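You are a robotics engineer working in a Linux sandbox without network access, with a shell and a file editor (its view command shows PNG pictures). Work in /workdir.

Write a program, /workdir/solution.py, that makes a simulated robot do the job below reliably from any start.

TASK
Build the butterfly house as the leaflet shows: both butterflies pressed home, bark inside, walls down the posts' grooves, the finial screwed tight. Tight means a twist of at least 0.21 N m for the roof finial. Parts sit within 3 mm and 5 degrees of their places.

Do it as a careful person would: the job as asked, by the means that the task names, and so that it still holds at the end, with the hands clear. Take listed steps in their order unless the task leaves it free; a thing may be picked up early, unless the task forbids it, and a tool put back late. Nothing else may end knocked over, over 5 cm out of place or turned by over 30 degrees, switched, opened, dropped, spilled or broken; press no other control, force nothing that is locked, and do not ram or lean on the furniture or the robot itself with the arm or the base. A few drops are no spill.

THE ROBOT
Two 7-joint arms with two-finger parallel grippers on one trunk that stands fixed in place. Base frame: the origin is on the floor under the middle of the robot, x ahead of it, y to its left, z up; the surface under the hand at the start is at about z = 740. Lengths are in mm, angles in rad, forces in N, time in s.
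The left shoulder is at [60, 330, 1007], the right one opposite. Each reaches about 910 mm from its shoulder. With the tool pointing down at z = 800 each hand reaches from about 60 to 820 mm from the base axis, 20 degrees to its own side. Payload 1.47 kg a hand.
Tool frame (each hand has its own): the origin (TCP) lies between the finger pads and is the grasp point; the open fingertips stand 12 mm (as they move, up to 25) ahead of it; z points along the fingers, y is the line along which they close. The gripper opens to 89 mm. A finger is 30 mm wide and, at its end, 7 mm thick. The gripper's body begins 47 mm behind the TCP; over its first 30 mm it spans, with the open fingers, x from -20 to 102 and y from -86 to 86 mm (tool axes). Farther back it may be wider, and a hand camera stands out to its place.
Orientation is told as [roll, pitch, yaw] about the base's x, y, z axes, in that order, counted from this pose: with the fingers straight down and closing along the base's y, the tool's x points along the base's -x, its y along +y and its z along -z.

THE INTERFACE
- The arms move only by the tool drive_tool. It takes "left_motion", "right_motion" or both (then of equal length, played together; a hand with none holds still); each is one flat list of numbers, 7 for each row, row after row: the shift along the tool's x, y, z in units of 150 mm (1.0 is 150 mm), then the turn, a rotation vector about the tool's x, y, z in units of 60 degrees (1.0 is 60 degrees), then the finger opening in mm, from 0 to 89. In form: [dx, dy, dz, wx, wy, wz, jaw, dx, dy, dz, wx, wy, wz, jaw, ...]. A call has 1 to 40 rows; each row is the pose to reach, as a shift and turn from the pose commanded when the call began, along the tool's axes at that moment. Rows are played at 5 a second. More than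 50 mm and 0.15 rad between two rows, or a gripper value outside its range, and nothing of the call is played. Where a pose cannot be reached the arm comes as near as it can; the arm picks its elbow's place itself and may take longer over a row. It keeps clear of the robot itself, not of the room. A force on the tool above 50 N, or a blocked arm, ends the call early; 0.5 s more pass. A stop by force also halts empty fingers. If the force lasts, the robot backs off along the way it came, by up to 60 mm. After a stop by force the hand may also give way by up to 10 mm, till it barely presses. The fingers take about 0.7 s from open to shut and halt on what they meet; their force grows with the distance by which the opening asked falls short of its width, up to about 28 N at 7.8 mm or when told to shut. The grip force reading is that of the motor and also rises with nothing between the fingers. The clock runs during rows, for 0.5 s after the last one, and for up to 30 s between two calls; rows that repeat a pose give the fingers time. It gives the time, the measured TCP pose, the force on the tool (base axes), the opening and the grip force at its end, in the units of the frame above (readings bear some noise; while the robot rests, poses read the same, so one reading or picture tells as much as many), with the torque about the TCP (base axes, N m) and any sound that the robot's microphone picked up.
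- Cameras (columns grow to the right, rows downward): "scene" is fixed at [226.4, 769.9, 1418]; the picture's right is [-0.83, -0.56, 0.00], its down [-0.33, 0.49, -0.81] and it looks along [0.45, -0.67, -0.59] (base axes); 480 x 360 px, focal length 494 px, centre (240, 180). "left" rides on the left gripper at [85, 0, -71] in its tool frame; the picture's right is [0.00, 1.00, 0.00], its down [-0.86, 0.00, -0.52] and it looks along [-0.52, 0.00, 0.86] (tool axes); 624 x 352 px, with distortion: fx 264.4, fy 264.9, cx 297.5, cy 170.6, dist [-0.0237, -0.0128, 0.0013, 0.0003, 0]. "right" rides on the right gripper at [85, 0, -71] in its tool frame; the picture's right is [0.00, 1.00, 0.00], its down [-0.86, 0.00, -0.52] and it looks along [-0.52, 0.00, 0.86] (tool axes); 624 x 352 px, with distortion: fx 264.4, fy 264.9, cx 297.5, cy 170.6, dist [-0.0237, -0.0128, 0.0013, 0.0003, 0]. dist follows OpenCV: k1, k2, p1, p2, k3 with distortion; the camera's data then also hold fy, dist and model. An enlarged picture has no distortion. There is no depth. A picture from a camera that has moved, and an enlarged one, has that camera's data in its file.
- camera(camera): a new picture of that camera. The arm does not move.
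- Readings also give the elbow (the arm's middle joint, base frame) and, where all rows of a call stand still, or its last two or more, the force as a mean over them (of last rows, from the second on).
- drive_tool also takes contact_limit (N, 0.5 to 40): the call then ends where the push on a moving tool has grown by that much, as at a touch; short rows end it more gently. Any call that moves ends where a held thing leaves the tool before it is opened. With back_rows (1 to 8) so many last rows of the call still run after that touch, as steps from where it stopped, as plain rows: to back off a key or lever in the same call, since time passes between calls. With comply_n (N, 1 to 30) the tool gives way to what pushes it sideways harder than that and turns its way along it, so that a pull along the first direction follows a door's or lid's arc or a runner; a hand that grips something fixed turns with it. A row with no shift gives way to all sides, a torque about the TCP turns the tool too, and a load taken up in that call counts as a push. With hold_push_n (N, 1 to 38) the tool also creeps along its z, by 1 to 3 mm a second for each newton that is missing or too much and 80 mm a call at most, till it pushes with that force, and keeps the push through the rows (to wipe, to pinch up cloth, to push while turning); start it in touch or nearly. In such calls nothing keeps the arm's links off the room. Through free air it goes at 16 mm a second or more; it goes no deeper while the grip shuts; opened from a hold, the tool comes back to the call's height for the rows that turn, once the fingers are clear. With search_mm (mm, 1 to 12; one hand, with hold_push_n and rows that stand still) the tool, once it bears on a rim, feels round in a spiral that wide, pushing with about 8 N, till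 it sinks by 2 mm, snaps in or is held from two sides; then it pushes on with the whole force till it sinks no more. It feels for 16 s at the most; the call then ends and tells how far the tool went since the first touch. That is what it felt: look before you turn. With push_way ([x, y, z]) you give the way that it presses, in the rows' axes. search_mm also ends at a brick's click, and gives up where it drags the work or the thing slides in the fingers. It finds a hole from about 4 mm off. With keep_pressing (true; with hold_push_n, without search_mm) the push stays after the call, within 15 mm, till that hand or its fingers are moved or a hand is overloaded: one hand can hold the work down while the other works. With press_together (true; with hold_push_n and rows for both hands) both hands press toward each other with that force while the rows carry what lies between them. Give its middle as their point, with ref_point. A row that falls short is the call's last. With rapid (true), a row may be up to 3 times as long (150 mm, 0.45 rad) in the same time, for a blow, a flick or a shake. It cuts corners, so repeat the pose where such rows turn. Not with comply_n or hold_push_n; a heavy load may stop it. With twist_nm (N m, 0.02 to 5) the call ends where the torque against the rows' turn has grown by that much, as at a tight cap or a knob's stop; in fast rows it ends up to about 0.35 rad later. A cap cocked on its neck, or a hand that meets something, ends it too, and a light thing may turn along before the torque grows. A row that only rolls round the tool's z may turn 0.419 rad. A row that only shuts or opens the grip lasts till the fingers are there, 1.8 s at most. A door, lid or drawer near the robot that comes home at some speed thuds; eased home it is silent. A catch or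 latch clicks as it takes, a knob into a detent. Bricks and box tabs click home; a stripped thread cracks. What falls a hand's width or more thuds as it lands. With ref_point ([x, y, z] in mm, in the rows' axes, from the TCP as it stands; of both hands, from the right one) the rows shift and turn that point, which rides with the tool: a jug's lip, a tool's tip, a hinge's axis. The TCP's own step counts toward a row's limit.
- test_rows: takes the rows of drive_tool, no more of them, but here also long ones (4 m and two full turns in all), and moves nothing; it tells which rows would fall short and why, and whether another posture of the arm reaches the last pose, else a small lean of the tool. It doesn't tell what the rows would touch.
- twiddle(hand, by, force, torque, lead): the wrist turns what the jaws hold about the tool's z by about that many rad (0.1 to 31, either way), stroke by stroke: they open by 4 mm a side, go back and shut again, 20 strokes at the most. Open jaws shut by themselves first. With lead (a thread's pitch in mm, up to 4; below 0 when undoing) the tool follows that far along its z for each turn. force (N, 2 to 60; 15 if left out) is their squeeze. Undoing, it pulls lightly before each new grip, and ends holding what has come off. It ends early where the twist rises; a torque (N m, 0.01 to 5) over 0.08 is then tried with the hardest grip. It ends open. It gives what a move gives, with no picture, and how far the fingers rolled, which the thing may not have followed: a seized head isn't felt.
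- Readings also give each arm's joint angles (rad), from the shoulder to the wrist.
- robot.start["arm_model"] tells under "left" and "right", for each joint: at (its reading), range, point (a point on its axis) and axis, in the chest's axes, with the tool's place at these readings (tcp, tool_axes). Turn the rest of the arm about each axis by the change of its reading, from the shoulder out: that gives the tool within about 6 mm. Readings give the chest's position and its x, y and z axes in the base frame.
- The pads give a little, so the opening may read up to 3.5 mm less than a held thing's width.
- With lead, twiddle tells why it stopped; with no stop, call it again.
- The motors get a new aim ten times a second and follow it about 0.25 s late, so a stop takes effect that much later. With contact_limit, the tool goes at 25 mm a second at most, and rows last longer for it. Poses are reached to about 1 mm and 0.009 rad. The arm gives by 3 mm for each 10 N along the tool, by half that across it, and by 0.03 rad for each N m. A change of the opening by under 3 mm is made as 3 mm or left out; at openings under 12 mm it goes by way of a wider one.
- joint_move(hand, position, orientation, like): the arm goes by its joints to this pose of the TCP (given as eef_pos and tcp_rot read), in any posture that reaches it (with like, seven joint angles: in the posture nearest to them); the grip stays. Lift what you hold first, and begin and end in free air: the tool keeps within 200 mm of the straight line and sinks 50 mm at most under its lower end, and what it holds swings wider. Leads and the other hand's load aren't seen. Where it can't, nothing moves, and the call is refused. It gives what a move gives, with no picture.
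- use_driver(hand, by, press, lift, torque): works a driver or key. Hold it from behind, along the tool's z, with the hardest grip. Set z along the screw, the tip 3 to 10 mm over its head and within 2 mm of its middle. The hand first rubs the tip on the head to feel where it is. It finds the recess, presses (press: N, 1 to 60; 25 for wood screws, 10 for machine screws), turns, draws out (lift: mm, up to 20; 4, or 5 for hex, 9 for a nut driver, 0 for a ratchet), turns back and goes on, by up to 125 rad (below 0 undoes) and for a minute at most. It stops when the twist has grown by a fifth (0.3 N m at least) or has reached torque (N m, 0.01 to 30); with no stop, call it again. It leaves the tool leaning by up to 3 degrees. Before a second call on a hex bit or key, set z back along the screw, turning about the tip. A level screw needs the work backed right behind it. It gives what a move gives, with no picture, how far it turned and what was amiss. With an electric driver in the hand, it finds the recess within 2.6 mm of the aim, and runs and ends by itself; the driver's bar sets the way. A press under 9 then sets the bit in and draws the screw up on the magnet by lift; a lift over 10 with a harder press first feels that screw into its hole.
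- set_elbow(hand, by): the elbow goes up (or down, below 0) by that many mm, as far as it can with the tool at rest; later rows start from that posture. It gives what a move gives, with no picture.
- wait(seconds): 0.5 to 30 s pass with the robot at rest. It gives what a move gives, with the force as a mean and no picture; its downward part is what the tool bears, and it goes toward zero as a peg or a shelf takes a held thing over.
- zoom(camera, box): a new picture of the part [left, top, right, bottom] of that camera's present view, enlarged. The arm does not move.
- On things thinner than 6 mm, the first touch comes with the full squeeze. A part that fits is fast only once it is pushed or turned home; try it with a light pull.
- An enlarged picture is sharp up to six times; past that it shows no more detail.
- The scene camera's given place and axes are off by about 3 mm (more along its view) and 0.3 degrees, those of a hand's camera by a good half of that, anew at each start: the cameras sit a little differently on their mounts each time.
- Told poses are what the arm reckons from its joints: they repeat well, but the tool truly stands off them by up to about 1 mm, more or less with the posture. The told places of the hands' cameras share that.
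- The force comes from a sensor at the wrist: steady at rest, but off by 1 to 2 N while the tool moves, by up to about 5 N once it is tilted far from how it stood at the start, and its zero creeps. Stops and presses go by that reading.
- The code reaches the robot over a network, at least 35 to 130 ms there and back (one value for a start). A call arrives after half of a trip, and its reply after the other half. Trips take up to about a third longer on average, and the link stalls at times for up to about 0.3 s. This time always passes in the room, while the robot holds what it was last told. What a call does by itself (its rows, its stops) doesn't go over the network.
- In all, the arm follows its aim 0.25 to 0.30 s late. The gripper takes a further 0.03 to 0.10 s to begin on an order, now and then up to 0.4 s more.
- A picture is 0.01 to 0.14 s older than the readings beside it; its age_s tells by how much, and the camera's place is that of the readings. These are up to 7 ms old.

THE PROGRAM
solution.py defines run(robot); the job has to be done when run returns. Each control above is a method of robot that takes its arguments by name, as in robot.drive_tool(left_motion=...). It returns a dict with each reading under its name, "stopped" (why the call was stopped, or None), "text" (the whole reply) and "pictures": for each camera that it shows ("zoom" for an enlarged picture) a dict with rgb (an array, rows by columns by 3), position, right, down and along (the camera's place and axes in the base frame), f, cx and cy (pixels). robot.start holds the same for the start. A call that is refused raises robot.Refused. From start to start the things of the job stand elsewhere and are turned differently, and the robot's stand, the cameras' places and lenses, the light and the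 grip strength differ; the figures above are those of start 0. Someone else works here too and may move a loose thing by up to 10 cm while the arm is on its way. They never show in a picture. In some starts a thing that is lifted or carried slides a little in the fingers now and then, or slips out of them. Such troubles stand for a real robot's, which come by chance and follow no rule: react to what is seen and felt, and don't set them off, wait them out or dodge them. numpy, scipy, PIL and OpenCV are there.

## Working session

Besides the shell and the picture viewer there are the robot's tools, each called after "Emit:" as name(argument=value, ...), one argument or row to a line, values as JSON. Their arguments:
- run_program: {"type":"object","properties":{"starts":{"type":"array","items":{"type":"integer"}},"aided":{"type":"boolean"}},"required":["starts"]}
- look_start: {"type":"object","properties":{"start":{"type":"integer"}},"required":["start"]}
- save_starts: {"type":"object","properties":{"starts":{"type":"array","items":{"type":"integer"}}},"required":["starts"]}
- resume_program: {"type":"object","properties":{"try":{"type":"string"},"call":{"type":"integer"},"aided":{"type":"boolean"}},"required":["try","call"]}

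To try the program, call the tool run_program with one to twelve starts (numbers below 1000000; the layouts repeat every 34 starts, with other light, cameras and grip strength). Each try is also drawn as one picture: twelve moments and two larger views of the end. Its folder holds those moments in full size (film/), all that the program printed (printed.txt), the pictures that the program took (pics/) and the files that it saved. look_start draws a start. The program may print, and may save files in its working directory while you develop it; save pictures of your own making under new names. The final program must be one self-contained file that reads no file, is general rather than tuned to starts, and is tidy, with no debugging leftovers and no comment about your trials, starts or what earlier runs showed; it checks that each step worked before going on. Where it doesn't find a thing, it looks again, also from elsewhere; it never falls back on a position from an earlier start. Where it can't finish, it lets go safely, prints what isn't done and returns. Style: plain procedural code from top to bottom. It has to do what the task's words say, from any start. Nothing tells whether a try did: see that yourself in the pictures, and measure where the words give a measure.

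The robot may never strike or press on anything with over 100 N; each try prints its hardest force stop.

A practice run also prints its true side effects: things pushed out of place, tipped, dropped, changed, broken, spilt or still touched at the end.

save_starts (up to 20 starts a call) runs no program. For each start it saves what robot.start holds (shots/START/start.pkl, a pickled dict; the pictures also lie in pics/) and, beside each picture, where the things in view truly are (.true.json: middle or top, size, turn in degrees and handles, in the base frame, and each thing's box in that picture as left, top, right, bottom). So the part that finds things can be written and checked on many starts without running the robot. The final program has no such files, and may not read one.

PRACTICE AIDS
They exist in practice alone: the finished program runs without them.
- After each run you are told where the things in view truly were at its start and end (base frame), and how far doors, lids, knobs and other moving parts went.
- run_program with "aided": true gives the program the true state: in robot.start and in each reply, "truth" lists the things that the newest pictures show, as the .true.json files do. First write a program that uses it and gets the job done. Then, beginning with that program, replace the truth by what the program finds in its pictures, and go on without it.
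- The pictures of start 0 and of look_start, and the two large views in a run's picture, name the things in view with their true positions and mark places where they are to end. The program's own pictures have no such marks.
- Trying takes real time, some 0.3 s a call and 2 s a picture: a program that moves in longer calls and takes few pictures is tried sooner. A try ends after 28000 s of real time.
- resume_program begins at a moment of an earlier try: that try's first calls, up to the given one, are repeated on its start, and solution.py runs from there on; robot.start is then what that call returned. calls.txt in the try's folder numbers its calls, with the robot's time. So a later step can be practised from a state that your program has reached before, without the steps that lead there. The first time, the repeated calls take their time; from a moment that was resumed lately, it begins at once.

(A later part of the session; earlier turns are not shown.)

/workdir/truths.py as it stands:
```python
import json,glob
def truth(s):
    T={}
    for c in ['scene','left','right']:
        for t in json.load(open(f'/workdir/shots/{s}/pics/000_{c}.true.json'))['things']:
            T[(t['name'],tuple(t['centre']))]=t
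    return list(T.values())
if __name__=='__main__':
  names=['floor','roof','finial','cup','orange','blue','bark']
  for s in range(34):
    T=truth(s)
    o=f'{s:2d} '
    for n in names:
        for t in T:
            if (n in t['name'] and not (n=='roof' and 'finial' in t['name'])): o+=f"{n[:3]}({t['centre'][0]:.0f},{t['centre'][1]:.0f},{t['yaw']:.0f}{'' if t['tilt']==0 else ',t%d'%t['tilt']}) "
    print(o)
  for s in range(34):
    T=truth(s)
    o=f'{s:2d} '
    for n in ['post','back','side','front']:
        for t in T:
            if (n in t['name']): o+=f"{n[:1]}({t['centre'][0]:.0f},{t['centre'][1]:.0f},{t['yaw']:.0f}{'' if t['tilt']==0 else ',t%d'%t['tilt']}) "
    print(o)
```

```bash
cd /workdir && cat dev.py; cat mock.py; cat smoke.py; cat allsmoke.sh; cat rescue.py; cat tally.sh; cat cases.py
```

```text
import sys,os,json,time
sys.path.insert(0,'/workdir')
import glob as _g
for _f in sorted(_g.glob(os.environ.get('SRC','/workdir/src')+'/*.py')): exec(compile(open(_f).read(),_f,'exec'))
from ortho import load as load_pic
from mont import mont
np.set_printoptions(precision=2,suppress=True,linewidth=170)
def V(f,corr=(0,0,0)):
    c=load_pic(f);return make_view(c,tuple(np.round(c['position']/3)),corr)
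def draw(view,items,blockers=[],scale=1,im=None):
    im=cv2.resize(view['rgb'][...,::-1],None,fx=scale,fy=scale,interpolation=cv2.INTER_CUBIC) if im is None else im
    for model,T in items:
        p,px,n,l=visible_edges(model,T,view,blockers+view['blockers'],most=900)
        if not len(p): continue
        w,s=edge_peaks(view,px,n,7);ok=(s*np.exp(-.5*(w/1.2)**2)).max(1)>.3
        for q,o in zip(px,ok): cv2.circle(im,tuple(np.rint(((q+.5)*scale-.5)*8).astype(int)),5,(0,255,0) if o else (255,0,255),-1,cv2.LINE_AA,3)
    return im
def ypr(T):
    return np.r_[T[:3,3],Rotation.from_matrix(T[:3,:3]).as_euler('ZYX')/DEG]
import pickle
SURV=[0,4,5,6,9,17,22,27,32]
def survey_data(s):
    vs,tr=pickle.load(open(f'/workdir/runs/011_start{s}/views.pkl','rb'))
    for v in vs:
        v['smooth']=cv2.GaussianBlur(v['rgb'].astype(np.float32),(0,0),0.7);v['blockers']=[(gripper_solids(round(v['gap']))[:-3],v['tool'],1.5)]
    return vs,tr
def remount(v,corr):
    C=shifted(inv(v['from base']),inv(v['from base'])[:3,:3]@corr);return dict(v,eye=C[:3,3],**{'from base':inv(C)})
KIND={'butterfly house floor':'floor','grooved corner post':'post','plain back wall':'back wall','one-slot side wall':'side wall','three-slot front wall':'front wall','bark strip':'bark','butterfly house roof':'roof','copper nectar cup':'cup','roof finial':'finial','orange stem butterfly':'orange butterfly','blue stem butterfly':'blue butterfly'}
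def true_pose(t):
    k=KIND[t['name']];c=np.array(t['centre'])
    mid={'floor':(0,-33,122),'post':(0,0,80.5),'bark':(0,0,62.5),'roof':(0,0,34.5),'cup':(0,0,14),'finial':(0,0,20)}.get(k,(0,0,74.5) if 'wall' in k else (0,2,29.5))
    R=rot(Z*(t['yaw']+(90 if k=='bark' else 0))*DEG)
    if 'butterfly' in k or t['tilt']>30: R=R@rot(X*t['tilt']*DEG)
    T=pose(c,R)@pose(-np.array(mid))
    if k in('floor','roof','cup') and t['tilt']==0 and abs(T[2,3]-740)<1.1: T[2,3]=740
    return k,T
@functools.cache
def tiles_of(s):
    vs,tr=survey_data(s);o={}
    for h in HANDS:
        c=mount_error([v for v in vs if v['hand']==h and v['tag']=='cal'][0])
        o[h]=[remount(v,c) for v in vs if v['hand']==h and v['tag'] in('full','tile','cal')]
    return o,[true_pose(t) for t in tr]
def ortho_m(views,T,ru,rv,s=3,g=10):
    a=np.arange(ru[0],ru[1],1/s);b=np.arange(rv[1],rv[0],-1/s)
    P=at(T,np.stack(np.broadcast_arrays(a[None],b[:,None],0.),-1));im=np.zeros(P.shape[:2]+(3,),np.uint8)
    for v in sorted(views,key=lambda v:v['f']):
        px=project(v,P)[0];ok=in_picture(v,px);im[ok]=cv2.remap(v['rgb'][...,::-1],px.astype(np.float32),None,cv2.INTER_CUBIC)[ok]
    ov=im.copy()
    for x in range(int(np.ceil(ru[0]/g))*g,int(ru[1]),g):
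        i=int(round((x-ru[0])*s));cv2.line(ov,(i,0),(i,len(b)),(255,255,0),1)
        if x%(2*g)==0: cv2.putText(im,str(x),(i+1,10),0,.33,(0,0,255),1)
    for y in range(int(np.ceil(rv[0]/g))*g,int(rv[1]),g):
        i=int(round((rv[1]-y)*s));cv2.line(ov,(0,i),(len(a),i),(255,255,0),1);cv2.putText(im,str(y),(0,i-1),0,.33,(0,0,255),1)
    return cv2.addWeighted(im,.75,ov,.25,0)
def true_racks(tr):
    W=[T for k,T in tr if 'wall' in k];P=[T for k,T in tr if k=='post'];B=sorted([T for k,T in tr if k=='bark'],key=lambda T:-T[1,3]);o={}
    F=[T for k,T in tr if k=='front wall'][0];Bk=[T for k,T in tr if k=='back wall'][0];d=(Bk-F)[:3,3]
    c=np.mean([T[:3,3] for T in W],0);o['wall rack']=yawed(np.arctan2(d[1],d[0])/DEG-np.arctan2(100,-104)/DEG,(*c[:2],740))
    P=sorted(P,key=lambda T:T[1,3]);d=(P[-1]-P[0])[:3,3];c=np.mean([T[:3,3] for T in P],0);o['post rack']=yawed(np.arctan2(d[1],d[0])/DEG,(*c[:2],740))
    d=(B[1]-B[0])[:3,3];o['bark rack']=yawed(np.arctan2(d[1],d[0])/DEG,(*B[0][:2,3],740))@pose((91,0,0))
    return o
ALL=("leaflet","floor","wall rack","bark rack","post rack","roof","side wall","side wall","back wall","front wall","post","post","post","post","bark","bark","orange butterfly","blue butterfly","cup","finial")
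def versus(thing,tr):
    "distance of the middle and angle to the nearest true pose"
    k=thing['kind'];c=[T for j,T in tr if j==k]
    if not c or thing['pose'] is None: return (0,0)
    m=SHAPES[k]['middle'];T=thing['pose'];U=min(c,key=lambda U:norm(at(U,m)-at(T,m)))
    n={'roof':4,'cup':72,'bark':2,'post rack':2,'wall rack':2}.get(k,2 if 'wall' in k else 1)
    return norm(at(U,m)-at(T,m)),(min(apart(U,T@yawed(360*i/n))[1] for i in range(n)) if k!='finial' else abs(np.arccos(T[2,2])-np.arccos(U[2,2]))/DEG)
def world(tr):
    "things from a truth list"
    NOW['things']=[];tr=[true_pose(t) for t in tr if t['name'] in KIND];R={}
    for k,T in true_racks(tr).items(): R[k]=add_thing(k);R[k]['pose']=T@pose((0,2.5,0)) if k=='wall rack' else T
    add_thing('leaflet',pose((868,0,740)))
    for k,T in tr:
        t=add_thing(k);seat_in(t,R.get('wall rack' if k in WALLS else k+' rack'),T)
LOGF=[None]
def log(*a):
    if LOGF[0] is None: LOGF[0]=open('log.txt','w')
    print('%6.1f'%NOW['read']['t'],*a,file=LOGF[0],flush=True)
def start_no(): return int(os.path.basename(os.getcwd()).split('start')[1]) if 'start' in os.getcwd() else int(os.environ.get('START',0))
def status(h):
    r=NOW['read'];return f"{h[0]} at {ypr(tool(h))[:3].round(1)} gap {r[h+'_finger_gap']} f {r[h+'_ft_force']} m {r[h+'_moment']}"
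STD=('t','text','pictures','truth','stopped','chest position','chest axes')
TRUTH={};COUNT=[0]
def spy(pictures=True):
    "log calls and fits; save overlays"
    g=globals();_order=g['order'];_fit=g['fit_edges']
    def order(control,**a):
        r=_order(control,**a);COUNT[0]+=1
        if r.get('truth'): TRUTH['now']=r['truth']
        if control!='zoom':
            h=a.get('hand') or ('left' if 'left_motion' in a else 'right' if 'right_motion' in a else TRUTH.get('hand','left'));TRUTH['hand']=h
            ex={k:v for k,v in r.items() if k not in STD and not k.startswith(('left_','right_','stopped')) and 'joints allow' not in k}
            log('#%d'%COUNT[0],control[:5],{k:v for k,v in a.items() if 'motion' not in k and k not in('hand','position','orientation','like','push_way')} or '',status(h),(r.get('stopped') or '').split(':')[-1][:45],ex or '')
        return r
    def fit_edges(model,T0,errors,views,blockers,about=None,searches=1):
        f=_fit(model,T0,errors,views,blockers,about,searches);who=sys._getframe(1);name=who.f_code.co_name
        if name=='<listcomp>' or name=='<genexpr>': who=sys._getframe(2);name=who.f_code.co_name
        if name=='fit_anew': who=sys._getframe(2);name=who.f_code.co_name
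        if name in('refit','refit_held','is_gone','side_view','let_go'):
            th=who.f_locals.get('thing') or who.f_locals['base'];k=th['kind'];tr=[true_pose(t) for t in TRUTH.get('now',[]) if KIND.get(t['name'])==k];d=''
            if tr:
                m=SHAPES[k]['middle'];U=min((T for _,T in tr),key=lambda U:norm(at(U,m)-at(f['pose'],m)));d='vs truth %s'%(at(f['pose'],m)-at(U,m)).round(1)
            n=COUNT[0];log('   FIT',name,k,'m%.2f'%f['match'],'len%d'%f['length'],'moved %.1f mm %.1f deg'%apart(T0,f['pose']),ypr(f['pose']).round(1),'err',error_at(f,f['pose'][:3,3]).round(2),d)
            if pictures:
                os.makedirs('fits',exist_ok=True)
                pickle.dump(dict(kind=k,T0=T0,fit=f,errors=errors,about=about,views=[{a:b for a,b in v.items() if a not in('smooth','shares','blockers')}|dict(bl=[(b[1],len(b[0])) for b in v['blockers']]) for v in views],things=[(t['kind'],t['pose'] if not t['held'] else tool(t['held'])@t['grip'],t is th,t['base'] is th) for t in NOW['things']]),open(f'fits/{n:04d}_{name}_{k.replace(" ","")}.pkl','wb'))
                cv2.imwrite(f'fits/{n:04d}_{name}_{k.replace(" ","")}.jpg',np.vstack([draw(v,[(model,f['pose'])],blockers) for v in views]),[1,85])
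        return f
    g['order']=order;g['fit_edges']=fit_edges
def gauge():
    for h in HANDS:
        set_gap(h,89);e=mount_error(take_view(h,(130,200,470,352)));log('mount',h,e)
        if e is not None: NOW['mount'][h]=e

def sheet(run,names,cols=2,out='tmp/a.png',scale=1):
    "names: 'prefix:index' of overlay strips"
    ims=[]
    for n in names:
        n,_,i=n.partition(':');f=sorted(_g.glob(f'/workdir/runs/{run}/fits/*{n}*.jpg'))[0];im=cv2.imread(f);k=im.shape[0]//350
        ims+=[im[350*j:350*j+350] for j in ([int(c) for c in i] if i else range(k)) if j<k]
    ims+=[ims[0]*0]*(-len(ims)%cols)
    im=np.vstack([np.hstack(ims[i:i+cols]) for i in range(0,len(ims),cols)]);cv2.imwrite('/workdir/'+out,cv2.resize(im,None,fx=scale,fy=scale,interpolation=cv2.INTER_AREA))
def rec(run,name):
    "a saved fit: kind, T0, fit, views, things"
    r=pickle.load(open(sorted(_g.glob(f'/workdir/runs/{run}/fits/*{name}*.pkl'))[0],'rb'))
    for v in r['views']:
        v['smooth']=cv2.GaussianBlur(v['rgb'].astype(np.float32),(0,0),0.7);v['blockers']=[(gripper_solids(round(v['gap']))[:-3],v['tool'],1.5)]+[(gripper_solids(40),T,2.) for T,n in v['bl'][1:2]]
    r['known']=[(SHAPES[k]['solids'],T,1.) for k,T,me,member in r['things'] if T is not None and not me and not member and k!='leaflet'];return r
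def shrink(v,point,most=6):
    k=most/(v['f']/norm(point-v['eye']))
    if k>=1: return v
    w,h=int(624*k),int(350*k);k=w/624;rgb=cv2.resize(v['rgb'],None,fx=k,fy=k,interpolation=cv2.INTER_AREA)
    return dict(v,rgb=rgb,smooth=cv2.GaussianBlur(rgb.astype(np.float32),(0,0),0.7),f=v['f']*k,centre=(v['centre']+.5)*k-.5)
def narrate():
    "log the main events"
    g=globals()
    def wrap(name,before=None,after=None):
        f=g[name]
        def w(*a,**k):
            if before: log(*before(*a))
            try: r=f(*a,**k)
            except Trouble as e:
                if name=='work_on': log('TROUBLE',e)
                raise
            if after: log(*after(r,*a))
            return r
        g[name]=w
    wrap('work_on');wrap('put_down',lambda t:('NOTE put down',t['kind']));wrap('push_home',None,lambda r,t,*a:('PUSHED',t['kind'],round(r,1),NOW['heard']));wrap('note_done',None,None)
    wrap('travel',None,lambda r,h,q:('   travelled, posture off %.2f'%np.abs(reading(h,'joint angles')-q).max(),));wrap('settle_in',None,lambda r,t,T:('NOTE found',t['kind'],ypr(T).round(),t['base'] and t['base']['kind'],'vs truth %.1f mm %.1f deg'%versus(t,[true_pose(x) for x in TRUTH.get('now',[]) if x['name'] in KIND])))
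    wrap('take',lambda t,w,x:('MOVE',t['kind'],w['hand'],w['grasp']['lean'],w['grasp']['width'],ypr(t['pose']).round()),lambda r,*a:('took',) if r else('NOTE not taken',))
    wrap('lower',None,lambda r,t,w,T:('LEFT',r,((tool(w['hand'])@t['grip'])-T)[:3,3].round(1),w['place']['base'] and w['place']['base']['kind'],'drop',w['drop']))
    wrap('let_go',None,lambda r,t,b,T:true_seats('') or ('SEAT',ypr(t['seat'] if b else t['pose']).round(1)) if t['pose'] is not None else('NOT SEEN',))
    wrap('rehearse',None,lambda r,f,T:('NOTE rehearse',ypr(T)[[0,1,3]].round(),r[0],[m[0]['kind'] for m in r[1]]))
    wrap('twist_taken',None,lambda r,h:('TWIDDLE twist %.3f'%r,));wrap('hold_down',lambda h,f:('NOTE hold down',h),lambda r,*a:('NOTE held',))
    wrap('lose',lambda t:('NOTE lost',t['kind']))
    _fw=g['find_way']
    def find_way(*a):
        r=_fw(*a)
        if r is None: pickle.dump(a,open(f'noway{start_no()}_{COUNT[0]}.pkl','wb'));log('NOTE no way',a[0],ypr(forward(a[0],a[1])[7]).round(),ypr(forward(a[0],a[2])[7]).round())
        return r
    g['find_way']=find_way
def built(start,P,upto=7):
    "the world of a layout with the house built on a floor at P"
    from truths import truth
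    world(truth(start%34));fl=things_of('floor')[0];fl['pose']=P;NOW['site']=P
    for step in STEPS[:upto]:
        for x in step:
            t=[t for t in things_of(x[0]) if not t['done']][0];set_pose(t,P@x[1]);note_done(t,x,fl)
    return fl
SEEN={}
def true_seats(tag):
    "log how far the parts in the house truly are from their seats"
    tr=[(t,*true_pose(t)) for t in TRUTH.get('now',[]) if t['name'] in KIND];F=[T for t,k,T in tr if k=='floor']
    if not F: return
    o=[]
    for i,(k,S,_) in enumerate(x for step in STEPS for x in step):
        m=(0,0,36) if k in BUTTERFLIES else SHAPES[k]['middle']
        c=[(at(inv(F[0]),t['centre'])-at(S,(0,2,29.5) if k in BUTTERFLIES else m),t['tilt']) for t,j,T in tr if j==k]
        if c:
            d,tilt=min(c,key=lambda c:norm(c[0]))
            if norm(d)<25: SEEN[i]=(k,d.round(1).tolist(),tilt,round(NOW['read']['t']))
            if 2.2<norm(d)<25 or norm(d)<25 and tilt>2: o.append(SEEN[i][:3])
    if o: log('TRUE',tag,o)
def verdict():
    for c in ('scene','left','right'): order('camera',camera=c);true_seats('end')
    log('VERDICT seen',len(SEEN),'of 15; off:',[v for v in SEEN.values() if norm(np.array(v[1]))>2.2 or v[2]>2])
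# ---- fault injection (practice only): the fingers are opened in the middle of a carry, to try the recovery
class GiveUp(Exception): pass
def truth_of(kind,near=None):
    c=[t for t in TRUTH.get('now',[]) if KIND.get(t['name'])==kind]
    return [(np.round(t['centre']).astype(int).tolist(),'tilt',t['tilt'],'yaw',t['yaw']) for t in c]
def snapshot():
    th=NOW['things'];idx=lambda b:next(i for i,t in enumerate(th) if t is b)
    return [dict({k:v for k,v in t.items() if k!='base'},base=None if t['base'] is None else idx(t['base'])) for t in th]
def restore(snap):
    NOW['things']=[dict(t) for t in snap]
    for t in NOW['things']: t['base']=None if t['base'] is None else NOW['things'][t['base']]
def save_case(tag):
    tiles={}
    for h in HANDS:
        tiles[h]=[]
        for x0,y0,w,hh in [(45,0,510,288)]+[(x,y,178,100) for x in (0,149,298,446) for y in (0,84,168,252)]:
            v=take_view(h,(x0,y0,x0+w,y0+hh));tiles[h].append(dict(jpg=cv2.imencode('.jpg',v['rgb'],[1,95])[1],**{k:v[k] for k in('f','centre','eye','from base')}))
    order('camera',camera='scene')
    pickle.dump(dict(things=snapshot(),tiles=tiles,truth=TRUTH.get('now'),now={k:NOW[k] for k in('mount','wood','gap','aim','gauged')},read={k:v for k,v in NOW['read'].items() if k not in('pictures','truth')}),open(f'case_{tag}.pkl','wb'))
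def inject(chance,seed=0,most=6,cases=True):
    g=globals();rng=np.random.default_rng(start_no()+1000*seed);S=dict(rows=None,n=0,case=False,notfound=0)
    _play,_carry,_find,_work=g['play'],g['carry'],g['find'],g['work_on']
    def carry(thing,way):
        k=thing['kind'];p=chance.get(k,chance.get('wall',0) if k in WALLS else chance.get('butterfly',0) if k in BUTTERFLIES else 0)
        d=norm((tool(way['hand'])-way['pose']@inv(thing['grip']))[:3,3])
        S['rows']=int(rng.uniform(0,1)*(d/20+6)) if rng.random()<p and S['n']<most and thing.get('drops',0)<1 else None
        try: return _carry(thing,way)
        finally: S['rows']=None
    def play(hand,poses,**o):
        th=load(hand)
        if S['rows'] is None or not th or sys._getframe(1).f_code.co_name!='travel': return _play(hand,poses,**o)
        if S['rows']>=len(poses): S['rows']-=len(poses);return _play(hand,poses,**o)
        k=S['rows'];S['rows']=None;S['n']+=1;S['case']=cases;th['drops']=th.get('drops',0)+1
        part=list(poses[:k+3]);gaps=[0]*k+[min(89,th['grasp']['width']+12)]*3
        rows=[float(v) for T,gp in zip(part,gaps) for s in [inv(NOW['aim'][hand])@T] for v in (*s[:3,3]/150,*rotvec(s)/(60*DEG),gp)]
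        order('drive_tool',**{hand+'_motion':rows});NOW['aim'][hand]=tool(hand);set_gap(hand,min(89,th['grasp']['width']+12));order('wait',seconds=2);set_gap(hand,0)
        r=order('camera',camera='scene');cv2.imwrite(f'drop{S["n"]}.jpg',order('zoom',camera='scene',box=[60.,20.,420.,290.])['pictures']['zoom']['rgb'][...,::-1])
        log('NOTE DROP',S['n'],th['kind'],'from',at(tool(hand)@th['grip'],SHAPES[th['kind']]['middle']).round(),'truth',truth_of(th['kind']));true_seats('drop')
        return False
    def find(thing,views):
        if S['case']: S['case']=False;save_case(S['n'])
        return _find(thing,views)
    def work_on(seats,floor,troubles):
        if troubles>=7 or S['notfound']>=2:
            S['notfound']=0;th=next((t for t in lost()+NOW['things'] if t['kind'] in [s[0] for s in seats] and not t['done'] and (t['pose'] is None or t.get('drops'))),None) or next(t for t in NOW['things'] if t['kind'] in [s[0] for s in seats] and not t['done'])
            order('camera',camera='scene');log('NOTE GIVE UP',th['kind'],truth_of(th['kind']));raise GiveUp(th)
        try: r=_work(seats,floor,troubles);S['notfound']=0;return r
        except Trouble as e: S['notfound']=(S['notfound']+1)*str(e).startswith('not found');raise
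    _build=g['build']
    def build():
        while True:
            try: return _build()
            except GiveUp as e:
                th=e.args[0]
                if th['kind'] in('floor','post','roof','finial'): return
                if th['held']: put_down(th)
                step=next(s for s in STEPS if any(x[0]==th['kind'] for x in s));x=next(x for x in open_seats(step,things_of('floor')[0]) if x[0]==th['kind'])
                step[:]=[y for y in step if y is not x];th['drops']=9
                NOW['things']=[t for t in NOW['things'] if t is not th or t['pose'] is not None]
    g.update(play=play,carry=carry,find=find,work_on=work_on,build=build)
"kinematic stand-in for smoke tests"
import pickle,sys,runpy,os
import dev as D
import numpy as np
from scipy.spatial.transform import Rotation
class Robot:
    class Refused(Exception): pass
    def __init__(s,n=0):
        s.start=pickle.load(open(f'/workdir/shots/{n}/start.pkl','rb'));s.r=dict(s.start);s.q={h:np.array(s.start[h+'_joint angles']) for h in D.HANDS}
    def out(s,**k):
        for h in D.HANDS:
            T=D.forward(h,s.q[h])[7];s.r[h+'_eef_pos']=T[:3,3].tolist();s.r[h+'_tcp_rot']=Rotation.from_matrix(T[:3,:3]@D.DOWN).as_euler('xyz').tolist();s.r[h+'_joint angles']=s.q[h].tolist()
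        return dict(s.r,**k)
    def joint_move(s,hand,position,orientation,like):
        s.r['t']+=.7+np.abs(s.q[hand]-like).max();s.q[hand]=np.array(like);return s.out()
    def twiddle(s,**k): return s.out(stopped='tight',text='')
    def wait(s,seconds):
        s.r['t']+=seconds;return s.out()
    def drive_tool(s,**k):
        for h in D.HANDS:
            if h+'_motion' in k:
                rows=np.reshape(k[h+'_motion'],(-1,7));T0=D.forward(h,s.q[h])[7];assert len(rows)<=40
                for r in rows:
                    s.q[h]=D.follow(h,s.q[h][None],T0@D.pose(r[:3]*150,D.rot(r[3:6]*60*D.DEG)))[0];s.r[h+'_finger_gap']=r[6] or D.NOW.get('w',0);s.r['t']+=.2
                assert np.isfinite(s.q[h]).all()
        return s.out(**(dict(heard='snap') if sys._getframe(3).f_code.co_name=='glide' and sys._getframe(4).f_code.co_name=='push_home' or sys._getframe(4).f_code.co_name=='glide' and sys._getframe(5).f_code.co_name=='push_home' else {}))
    def zoom(s,camera,box):
        T=D.forward(camera,s.q[camera])[7]@D.CAMERA;k=624/(box[2]-box[0])
        return s.out(pictures=dict(zoom=dict(rgb=np.full((350,624,3),128,np.uint8),position=T[:3,3],right=T[:3,0],down=T[:3,1],along=T[:3,2],f=264.4*k,cx=(297.5-box[0])*k,cy=(170.6-box[1])*k)))
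class SurveyRobot(Robot):
    "zooms are made from the saved tiles (first station only)"
    def __init__(s,n):
        super().__init__(n);s.vs=D.survey_data(n)[0];s.zooms=0
        for h in D.HANDS: s.r[h+'_finger_gap']=[v for v in s.vs if v['hand']==h][0]['gap']
    def out(s,**k):
        r=super().out(**k)
        for h in D.HANDS:
            T=[v for v in s.vs if v['hand']==h][0]['tool']
            if D.norm(T[:3,3]-r[h+'_eef_pos'])<4: r[h+'_eef_pos']=T[:3,3].tolist();r[h+'_tcp_rot']=Rotation.from_matrix(T[:3,:3]@D.DOWN).as_euler('xyz').tolist()
        return r
    def zoom(s,camera,box):
        s.zooms+=1;vs=[v for v in s.vs if v['hand']==camera and v['tag']!='park'];C=D.inv(vs[0]['from base'])
        if D.norm(D.forward(camera,s.q[camera])[7][:3,3]-vs[0]['tool'][:3,3])>4: return super().zoom(camera,box)
        if tuple(box)==(130,200,470,352):
            v=vs[-1];return s.out(pictures=dict(zoom=dict(rgb=v['rgb'],position=C[:3,3],right=C[:3,0],down=C[:3,1],along=C[:3,2],f=v['f'],cx=v['centre'][0]+.5,cy=v['centre'][1]+.5)))
        c=(np.reshape(box,(2,2))-(297.5,170.6))/264.4;u=c.copy()
        for _ in range(8): r2=(u**2).sum(1,keepdims=True);u=c/(1-.0237*r2-.0128*r2**2)
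        f=min(624/(u[1,0]-u[0,0]),350/(u[1,1]-u[0,1]));cc=np.array([312,175])-u.mean(0)*f
        xy=(np.stack(np.meshgrid(np.arange(624)+.5,np.arange(350)+.5),-1)-cc)/f;im=np.zeros((350,624,3),np.uint8)
        for v in sorted(vs,key=lambda v:v['f']):
            px=xy*v['f']+v['centre'];ok=D.in_picture(v,px);src=v['rgb'] if v['f']<1.5*f else D.cv2.GaussianBlur(v['rgb'],(0,0),.6*v['f']/f)
            im[ok]=D.cv2.remap(src,px.astype(np.float32),None,D.cv2.INTER_CUBIC)[ok]
        return s.out(pictures=dict(zoom=dict(rgb=im,position=C[:3,3],right=C[:3,0],down=C[:3,1],along=C[:3,2],f=f,cx=cc[0],cy=cc[1])))
if __name__=='__main__':
    os.chdir('/workdir/tmp')
    for n in sys.argv[1:] or [0]: runpy.run_path('/workdir/solution.py')['run'](Robot(int(n)))
"runs the job against the kinematic stand-in with fits that always agree"
import dev,mock,os,sys,runpy,numpy as np,time,pickle
from truths import truth
dev.fit_edges=lambda m,T0,e,v,b,about=None,searches=1: dict(pose=T0,match=.9,errors=e,about=T0[:3,3],length=999)
dev.holds=lambda h,w: dev.NOW['gap'][h]==0
dev.look_for_lost=lambda:True
dev.screw_on=lambda t,f,h:(t.update(done=True),dev.let_go(t,f,h))
def pd(t):
    dev.log('NOTE put down',t['kind']);dev.set_gap(t['held'],89);p=next(dev.table_spots(t,dev.resting(t['kind'],*dev.RESTS.get(t['kind'],[(0,0)])[0]),dev.obstacles(t),1));dev.seat_in(t,None,p['poses'][0])
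dev.put_down=pd
os.chdir('/workdir/tmp');dev.spy(False);dev.narrate()
for n in sys.argv[1:] or ['0']:
    os.environ['START']=n;dev.LOGF[0]=open(f'smoke{n}.txt','w');t=time.time();dev.begin(mock.Robot(int(n)));dev.world(truth(int(n)))
    if os.environ.get('SITED'): dev.NOW['things']=pickle.load(open(f'sited{n}.pkl','rb'));dev.NOW['site']=dev.things_of('floor')[0]['pose']
    dev.build();print(n,'%.0fs'%(time.time()-t),'sim %.0f'%dev.NOW['read']['t'],[t['kind'] for t in dev.NOW['things'] if not t['done'] and t['kind'] not in('leaflet','floor',*dev.SEATS)],flush=True)
#!/bin/bash
# allsmoke.sh N... : two at a time
export OMP_NUM_THREADS=1
printf "%s\n" "$@" | xargs -P 2 -I{} sh -c 'python smoke.py {} 2>&1 | tail -3 | cut -c1-200'
"planner on the simulated drops: python rescue.py PART OF [kinds]"
import dev as D,mock,pickle,sys,time,numpy as np
drops=pickle.load(open('/workdir/tmp/drops.pkl','rb'))
def setup(o):
    D.begin(mock.Robot(o['layout']));D.restore(o['things']);th=D.NOW['things'][o['index']];th.update(held=None,base=None,pose=o['pose']);D.NOW['site']=o['site']
    fl=D.things_of('floor')[0];seats=next(s for step in D.STEPS for s in [D.open_seats(step,fl)] if any(x[0]==th['kind'] for x in s))
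    return th,fl,[s for s in seats if s[0]==th['kind']]
def describe(o):
    m=D.at(o['pose'],D.SHAPES[o['kind']]['middle']);return '%s %s tilt %.0f'%(o['kind'],m.round().astype(int).tolist(),np.degrees(np.arccos(o['pose'][2,2].clip(-1,1))))
if __name__=='__main__':
    part,of=int(sys.argv[1]),int(sys.argv[2])
    for i,o in enumerate(drops):
        if i%of!=part or D.at(o['pose'],D.SHAPES[o['kind']]['middle'])[2]<700 or o['site'] is None or not any(k in o['kind'] for k in sys.argv[3:] or ['']): continue
        th,fl,seats=setup(o);t0=time.time();res='NONE'
        for effort in range(3):
            r=next(filter(None,(D.route(th,D.goal_for(s,fl),effort) for s in seats)),None)
            if r: res='effort%d '%effort+' '.join('%s%s%d'%('>'*('arm' in p['place']),p['hand'][0].upper() if p['grasp']['odd'] else p['hand'][0],p['grasp']['lean']) for p,d in r);break
        print(i,describe(o),'|',res,'%.0fs'%(time.time()-t0),flush=True)
cat tmp/ra.txt tmp/rb.txt | awk -F'|' '{split($1,a," ");k=a[2]; if(a[3]=="wall"||a[3]=="butterfly")k=a[3]; split($2,b," "); c[k" "b[1]]++} END{for(x in c)print x,c[x]}' | sort | tr '\n' ';'
"offline replay of saved drop cases: python cases.py [pattern]"
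import dev as D,mock,pickle,glob,sys,time,numpy as np,cv2,os
class CaseRobot(mock.Robot):
    def __init__(s,f):
        s.c=c=pickle.load(open(f,'rb'));n=int(f.split('start')[1].split('/')[0]);super().__init__(n%34);s.r.update(c['read']);s.zooms=0
        for h in D.HANDS:
            for v in c['tiles'][h]: v['rgb']=cv2.imdecode(v['jpg'],1)
    def out(s,**k): return dict(s.r,**k)
    def zoom(s,camera,box):
        s.zooms+=1;vs=s.c['tiles'][camera];C=D.inv(vs[0]['from base']);pos=C[:3,3]-C[:3,:3]@s.c['now']['mount'][camera]
        pic=lambda rgb,f,cc:s.out(pictures=dict(zoom=dict(rgb=rgb,position=pos,right=C[:3,0],down=C[:3,1],along=C[:3,2],f=f,cx=cc[0],cy=cc[1])))
        if tuple(box)==(45,0,555,288): return pic(vs[0]['rgb'],vs[0]['f'],vs[0]['centre']+.5)
        c=(np.reshape(box,(2,2))-(297.5,170.6))/264.4;u=c.copy()
        for _ in range(8): r2=(u**2).sum(1,keepdims=True);u=c/(1-.0237*r2-.0128*r2**2)
        f=min(624/(u[1,0]-u[0,0]),350/(u[1,1]-u[0,1]));cc=np.array([312,175])-u.mean(0)*f
        xy=(np.stack(np.meshgrid(np.arange(624)+.5,np.arange(350)+.5),-1)-cc)/f;im=np.zeros((350,624,3),np.uint8)
        for v in vs:
            px=xy*v['f']+v['centre'];ok=D.in_picture(v,px,1);src=v['rgb'] if v['f']<1.5*f else cv2.GaussianBlur(v['rgb'],(0,0),.4*v['f']/f)
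            im[ok]=cv2.remap(src,px.astype(np.float32),None,cv2.INTER_CUBIC)[ok]
        return pic(im,f,cc)
def open_case(f):
    r=CaseRobot(f);D.begin(r);D.NOW['read'].update(r.c['read']);D.NOW.update(r.c['now']);D.restore(r.c['things']);return r
def true_of(r,thing):
    "the true entry that no other known thing accounts for"
    k=thing['kind'];m=D.SHAPES[k]['middle'];others=[D.at(t['pose'],m) for t in D.things_of(k) if t is not thing and t['pose'] is not None]
    c=[t for t in r.c['truth'] if D.KIND.get(t['name'])==k and all(D.norm(o-t['centre'])>12 for o in others)]
    return c[0] if c else None
FILES=lambda p:sorted(f for f in glob.glob('/workdir/runs/*/case_*.pkl') if any(q in f for q in p or ['']))
name=lambda f:f.split('runs/')[1].replace('_start','/').replace('/case','').replace('.pkl','')
if __name__=='__main__':
    _bf=D.best_fit;seen=[]
    def bf(fits):
        b=_bf(list(fits));seen.append(b);return b
    D.best_fit=bf
    for f in FILES(sys.argv[1:]):
        r=open_case(f);views=[D.overview(h) for h in D.HANDS]
        for th in D.lost():
            if th['kind'] in D.SEATS: continue
            t0=time.time();seen.clear();tr=true_of(r,th);D.find(th,views,*([0] if D.find.__code__.co_argcount>2 else []));m=D.SHAPES[th['kind']]['middle']
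            err=lambda T:D.norm(D.at(T,m)-tr['centre']) if tr else -1
            print(name(f),th['kind'],tr and (np.round(tr['centre']).astype(int).tolist(),tr['tilt']),'NOT FOUND' if th['pose'] is None else 'err %.1f tilt %.0f'%(err(th['pose']),np.degrees(np.arccos(th['pose'][2,2]))),' '.join('(m%.2f l%d e%.0f)'%(b['match'],b['length'],err(b['pose'])) for b in seen),'%.0fs'%(time.time()-t0),flush=True)
            if th['pose'] is not None: pickle.dump(th['pose'],open(f.replace('case_','found_%s_'%th['kind'].replace(' ','')),'wb'))
```

```bash
cd /workdir; cat show.sh seg.sh brief.sh; ls; ls runs* 2>/dev/null | tail -20
```

```text
#!/bin/bash
# show.sh run  : the main events
grep -E "MOVE|TRUE|VERDICT|PUSHED|TWIDDLE|LEFT|TROUBLE|NO ROUTE|NOT SEEN|SEAT|heard|NOTE" runs/$1/log.txt | sed -E "s/ f \[.*m \[[^]]*\]//" | cut -c1-${2:-130}
#!/bin/bash
sed -E 's/ m \[[^]]*\]//; s/the force on the tool changed by as much as/STOP/; s/\{.contact_limit.: ([0-9])\}/c\1/; s/ err \[[^]]*\]//; s/ +/ /g' runs/$1/log.txt | awk -v a=$2 -v b=$3 '$1>=a && $1<=b' | cut -c1-${4:-150}
#!/bin/bash
# brief.sh RUNPREFIX : troubles and verdicts
for d in runs/$1_start*; do echo "== $d $(tail -1 $d/log.txt | cut -c1-60)"; grep -E "TROUBLE|VERDICT|TWIDDLE|put down|thud|crack" $d/log.txt | sed -E "s/ f \[.*m \[[^]]*\]//; s/TROUBLE //; s/ +/ /g" | cut -c1-${2:-170} | head -${3:-14}; done
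__pycache__
allsmoke.sh
base.py
brief.sh
cases.py
dev.py
drops.py
edit.py
kin.py
kin0.py
lay.py
make.py
mock.py
mont.py
ortho.py
pics
probe.py
record.py
rescue.py
runs
seg.sh
shots
show.sh
smoke.py
solution.py
src
start0
t1.py
t10.py
t11.py
t12.py
t13.py
t14.py
t15.py
t17.py
t18.py
t19.py
t2.py
t20.py
t21.py
t22.py
t23.py
t24.py
t25.py
t26.py
t27.py
t28.py
t29.py
t3.py
t4.py
t5.py
t6.py
t7.py
t8.py
t9.py
tally.sh
tmp
truths.py
025_start16
025_start17
025_start18
025_start19
025_start20
025_start21
025_start22
025_start23
025_start24
025_start25
025_start26
025_start27
026_start1
026_start15
026_start28
026_start29
026_start30
026_start31
026_start33
026_start7
```

```bash
cd /workdir; grep -hE "slipped|not where|thud" runs/025_start*/log.txt runs/024_start*/log.txt runs/023_start*/log.txt runs/022_start*/log.txt 2>/dev/null | sed -E "s/ f \[.*m \[[^]]*\]//" | cut -c1-150 | head -40; ls runs | tr '\n' ' '; cat drops.py record.py
```

```text
1145.9 TROUBLE the finial slipped out of the fingers
 638.7 #511 drive {'contact_limit': 10} l at [598.2 217.1 944.6] gap 0.0  the held thing left the tool; the commanded  {'heard': 'thud'}
 639.9 TROUBLE the bark slipped out of the fingers
 806.9 #683 drive {'contact_limit': 10} l at [649.8 330.3 995.9] gap 0.0  the held thing left the tool; the commanded  {'heard': 'thud'}
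 809.5 TROUBLE the post slipped out of the fingers
 517.5 TROUBLE the bark slipped out of the fingers
 814.9 TROUBLE the post slipped out of the fingers
1163.3 #1009 drive  r at [ 623.2 -194.9 1004.2] gap 0.0  the held thing left the tool; the commanded  {'heard': 'thud'}
1163.3 TROUBLE the roof slipped out of the fingers
  74.6 TROUBLE the floor is not where it was
 151.7 TROUBLE the floor slipped out of the fingers
 241.4 #175 wait {'seconds': 0.5} l at [ 549.8  103.6 1001.3] gap 5.6  {'heard': 'thud'}
 690.1 TROUBLE the floor is not where it was
 788.8 TROUBLE the floor is not where it was
 887.4 TROUBLE the floor is not where it was
002_start1 004_start9 005_start9 006_start0 007_start0 008_start0 009_start0 009_start1 009_start2 009_start3 009_start4 009_start5 010_start1 011_start0 011_start17 011_start22 011_start27 011_start32 011_start4 011_start5 011_start6 011_start9 012_start0 013_start0 014_start0 014_start3 015_start0 015_start3 016_start0 016_start2 016_start4 016_start5 017_start0 017_start1 017_start2 017_start3 018_start0 019_start11 019_start2 019_start3 019_start32 019_start4 019_start5 019_start8 019_start9 020_start0 021_start0 022_start1 022_start10 022_start12 022_start13 022_start14 022_start15 022_start6 022_start7 023_start7 024_start7 025_start16 025_start17 025_start18 025_start19 025_start20 025_start21 025_start22 025_start23 025_start24 025_start25 025_start26 025_start27 026_start1 026_start15 026_start28 026_start29 026_start30 026_start31 026_start33 026_start7 "drops of my own part models from recorded carries: -> tmp/drops.pkl"
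import dev as D,mujoco,pickle,glob,numpy as np,sys
from scipy.spatial.transform import Rotation
rng=np.random.default_rng(1)
def drop(things,index,T,v):
    meshes=[];geoms=[];own=[]
    for i,t in enumerate(things):
        if t['pose'] is None or t['kind']=='leaflet' or t['base']==index: continue
        for j,s in enumerate(D.SHAPES[t['kind']]['solids']):
            P=s['points'] if i==index else D.at(t['pose'],s['points'])
            meshes.append(f'<mesh name="m{i}_{j}" vertex="{" ".join("%.5f"%x for x in (P/1000).ravel())}"/>');(own if i==index else geoms).append(f'<geom type="mesh" mesh="m{i}_{j}"/>')
    q=Rotation.from_matrix(T[:3,:3]).as_quat()[[3,0,1,2]]
    m=mujoco.MjModel.from_xml_string(f'''<mujoco><option timestep="0.001" cone="elliptic"><flag multiccd="enable"/></option><default><geom friction="0.6 0.004 0.0004" condim="6" density="600" solref="0.005 1"/></default><asset>{"".join(meshes)}</asset><worldbody>
<geom type="box" pos="0.745 0 0.72" size="0.35 0.7 0.02"/><geom type="box" pos="0.96 -0.1 0.87" size="0.003 0.2 0.15" euler="0 30 0"/><geom type="plane" size="3 3 .1"/>{"".join(geoms)}
<body pos="{" ".join(map(str,T[:3,3]/1000))}" quat="{" ".join(map(str,q))}"><freejoint/>{"".join(own)}</body></worldbody></mujoco>''')
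    d=mujoco.MjData(m);d.qvel[:3]=v;d.qvel[3:]=rng.normal(size=3)*0.8
    mujoco.mj_step(m,d,3500)
    return D.pose(d.qpos[:3]*1000,Rotation.from_quat(d.qpos[[4,5,6,3]]).as_matrix())
if __name__=='__main__':
    out=[]
    for f in sorted(glob.glob('tmp/carries*.pkl')):
        n=int(f[11:-4])
        for c in pickle.load(open(f,'rb')):
            kind=c['things'][c['index']]['kind'];p=c['path']
            for _ in range(3 if kind=='roof' else 1):
                if len(p)<3 or kind=='floor': continue
                k=rng.integers(len(p)-1);v=(p[k+1]-p[k])[:3,3]/200*rng.uniform(.3,1)
                T=drop(c['things'],c['index'],p[k],v);out.append(dict(layout=n,things=c['things'],index=c['index'],kind=kind,pose=T,start=p[k],site=c['site']))
    pickle.dump(out,open('tmp/drops.pkl','wb'))
    for kind in dict.fromkeys(o['kind'] for o in out):
        o=[x for x in out if x['kind']==kind];m=D.SHAPES[kind]['middle'];z=np.array([D.at(x['pose'],m)[2] for x in o]);h=[D.at(x['start'],D.SHAPES[kind]['corners'])[:,2].min()-740 for x in o]
        print(kind,len(o),'off table',(z<700).sum(),'drop height %.0f'%np.mean(h),'tilts',sorted(int(np.degrees(np.arccos(x['pose'][2,2].clip(-1,1)))) for x in o)[::len(o)//14+1])
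"smoke run that records every carry: python record.py N... -> tmp/carries N.pkl"
import dev,mock,os,sys,numpy as np,time,pickle
from truths import truth
dev.fit_edges=lambda m,T0,e,v,b,about=None,searches=1: dict(pose=T0,match=.9,errors=e,about=T0[:3,3],length=999)
dev.holds=lambda h,w: dev.NOW['gap'][h]==0
dev.look_for_lost=lambda:True
dev.screw_on=lambda t,f,h:(t.update(done=True),dev.let_go(t,f,h))
def pd(t):
    dev.set_gap(t['held'],89);p=next(dev.table_spots(t,dev.resting(t['kind'],*dev.RESTS.get(t['kind'],[(0,0)])[0]),dev.obstacles(t),1));dev.seat_in(t,None,p['poses'][0])
dev.put_down=pd
C=[];_carry,_play=dev.carry,dev.play
def carry(t,w):
    C.append(dict(things=dev.snapshot(),index=next(i for i,x in enumerate(dev.NOW['things']) if x is t),path=[dev.tool(w['hand'])@t['grip']],site=dev.NOW.get('site')));return _carry(t,w)
def play(h,poses,**o):
    if dev.load(h) and sys._getframe(1).f_code.co_name=='travel': C[-1]['path']+=[T@dev.load(h)['grip'] for T in poses]
    return _play(h,poses,**o)
dev.carry,dev.play=carry,play
os.chdir('/workdir/tmp')
for n in sys.argv[1:]:
    C.clear();dev.begin(mock.Robot(int(n)));dev.world(truth(int(n)));dev.build();pickle.dump(C,open(f'carries{n}.pkl','wb'));print(n,len(C),flush=True)
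```

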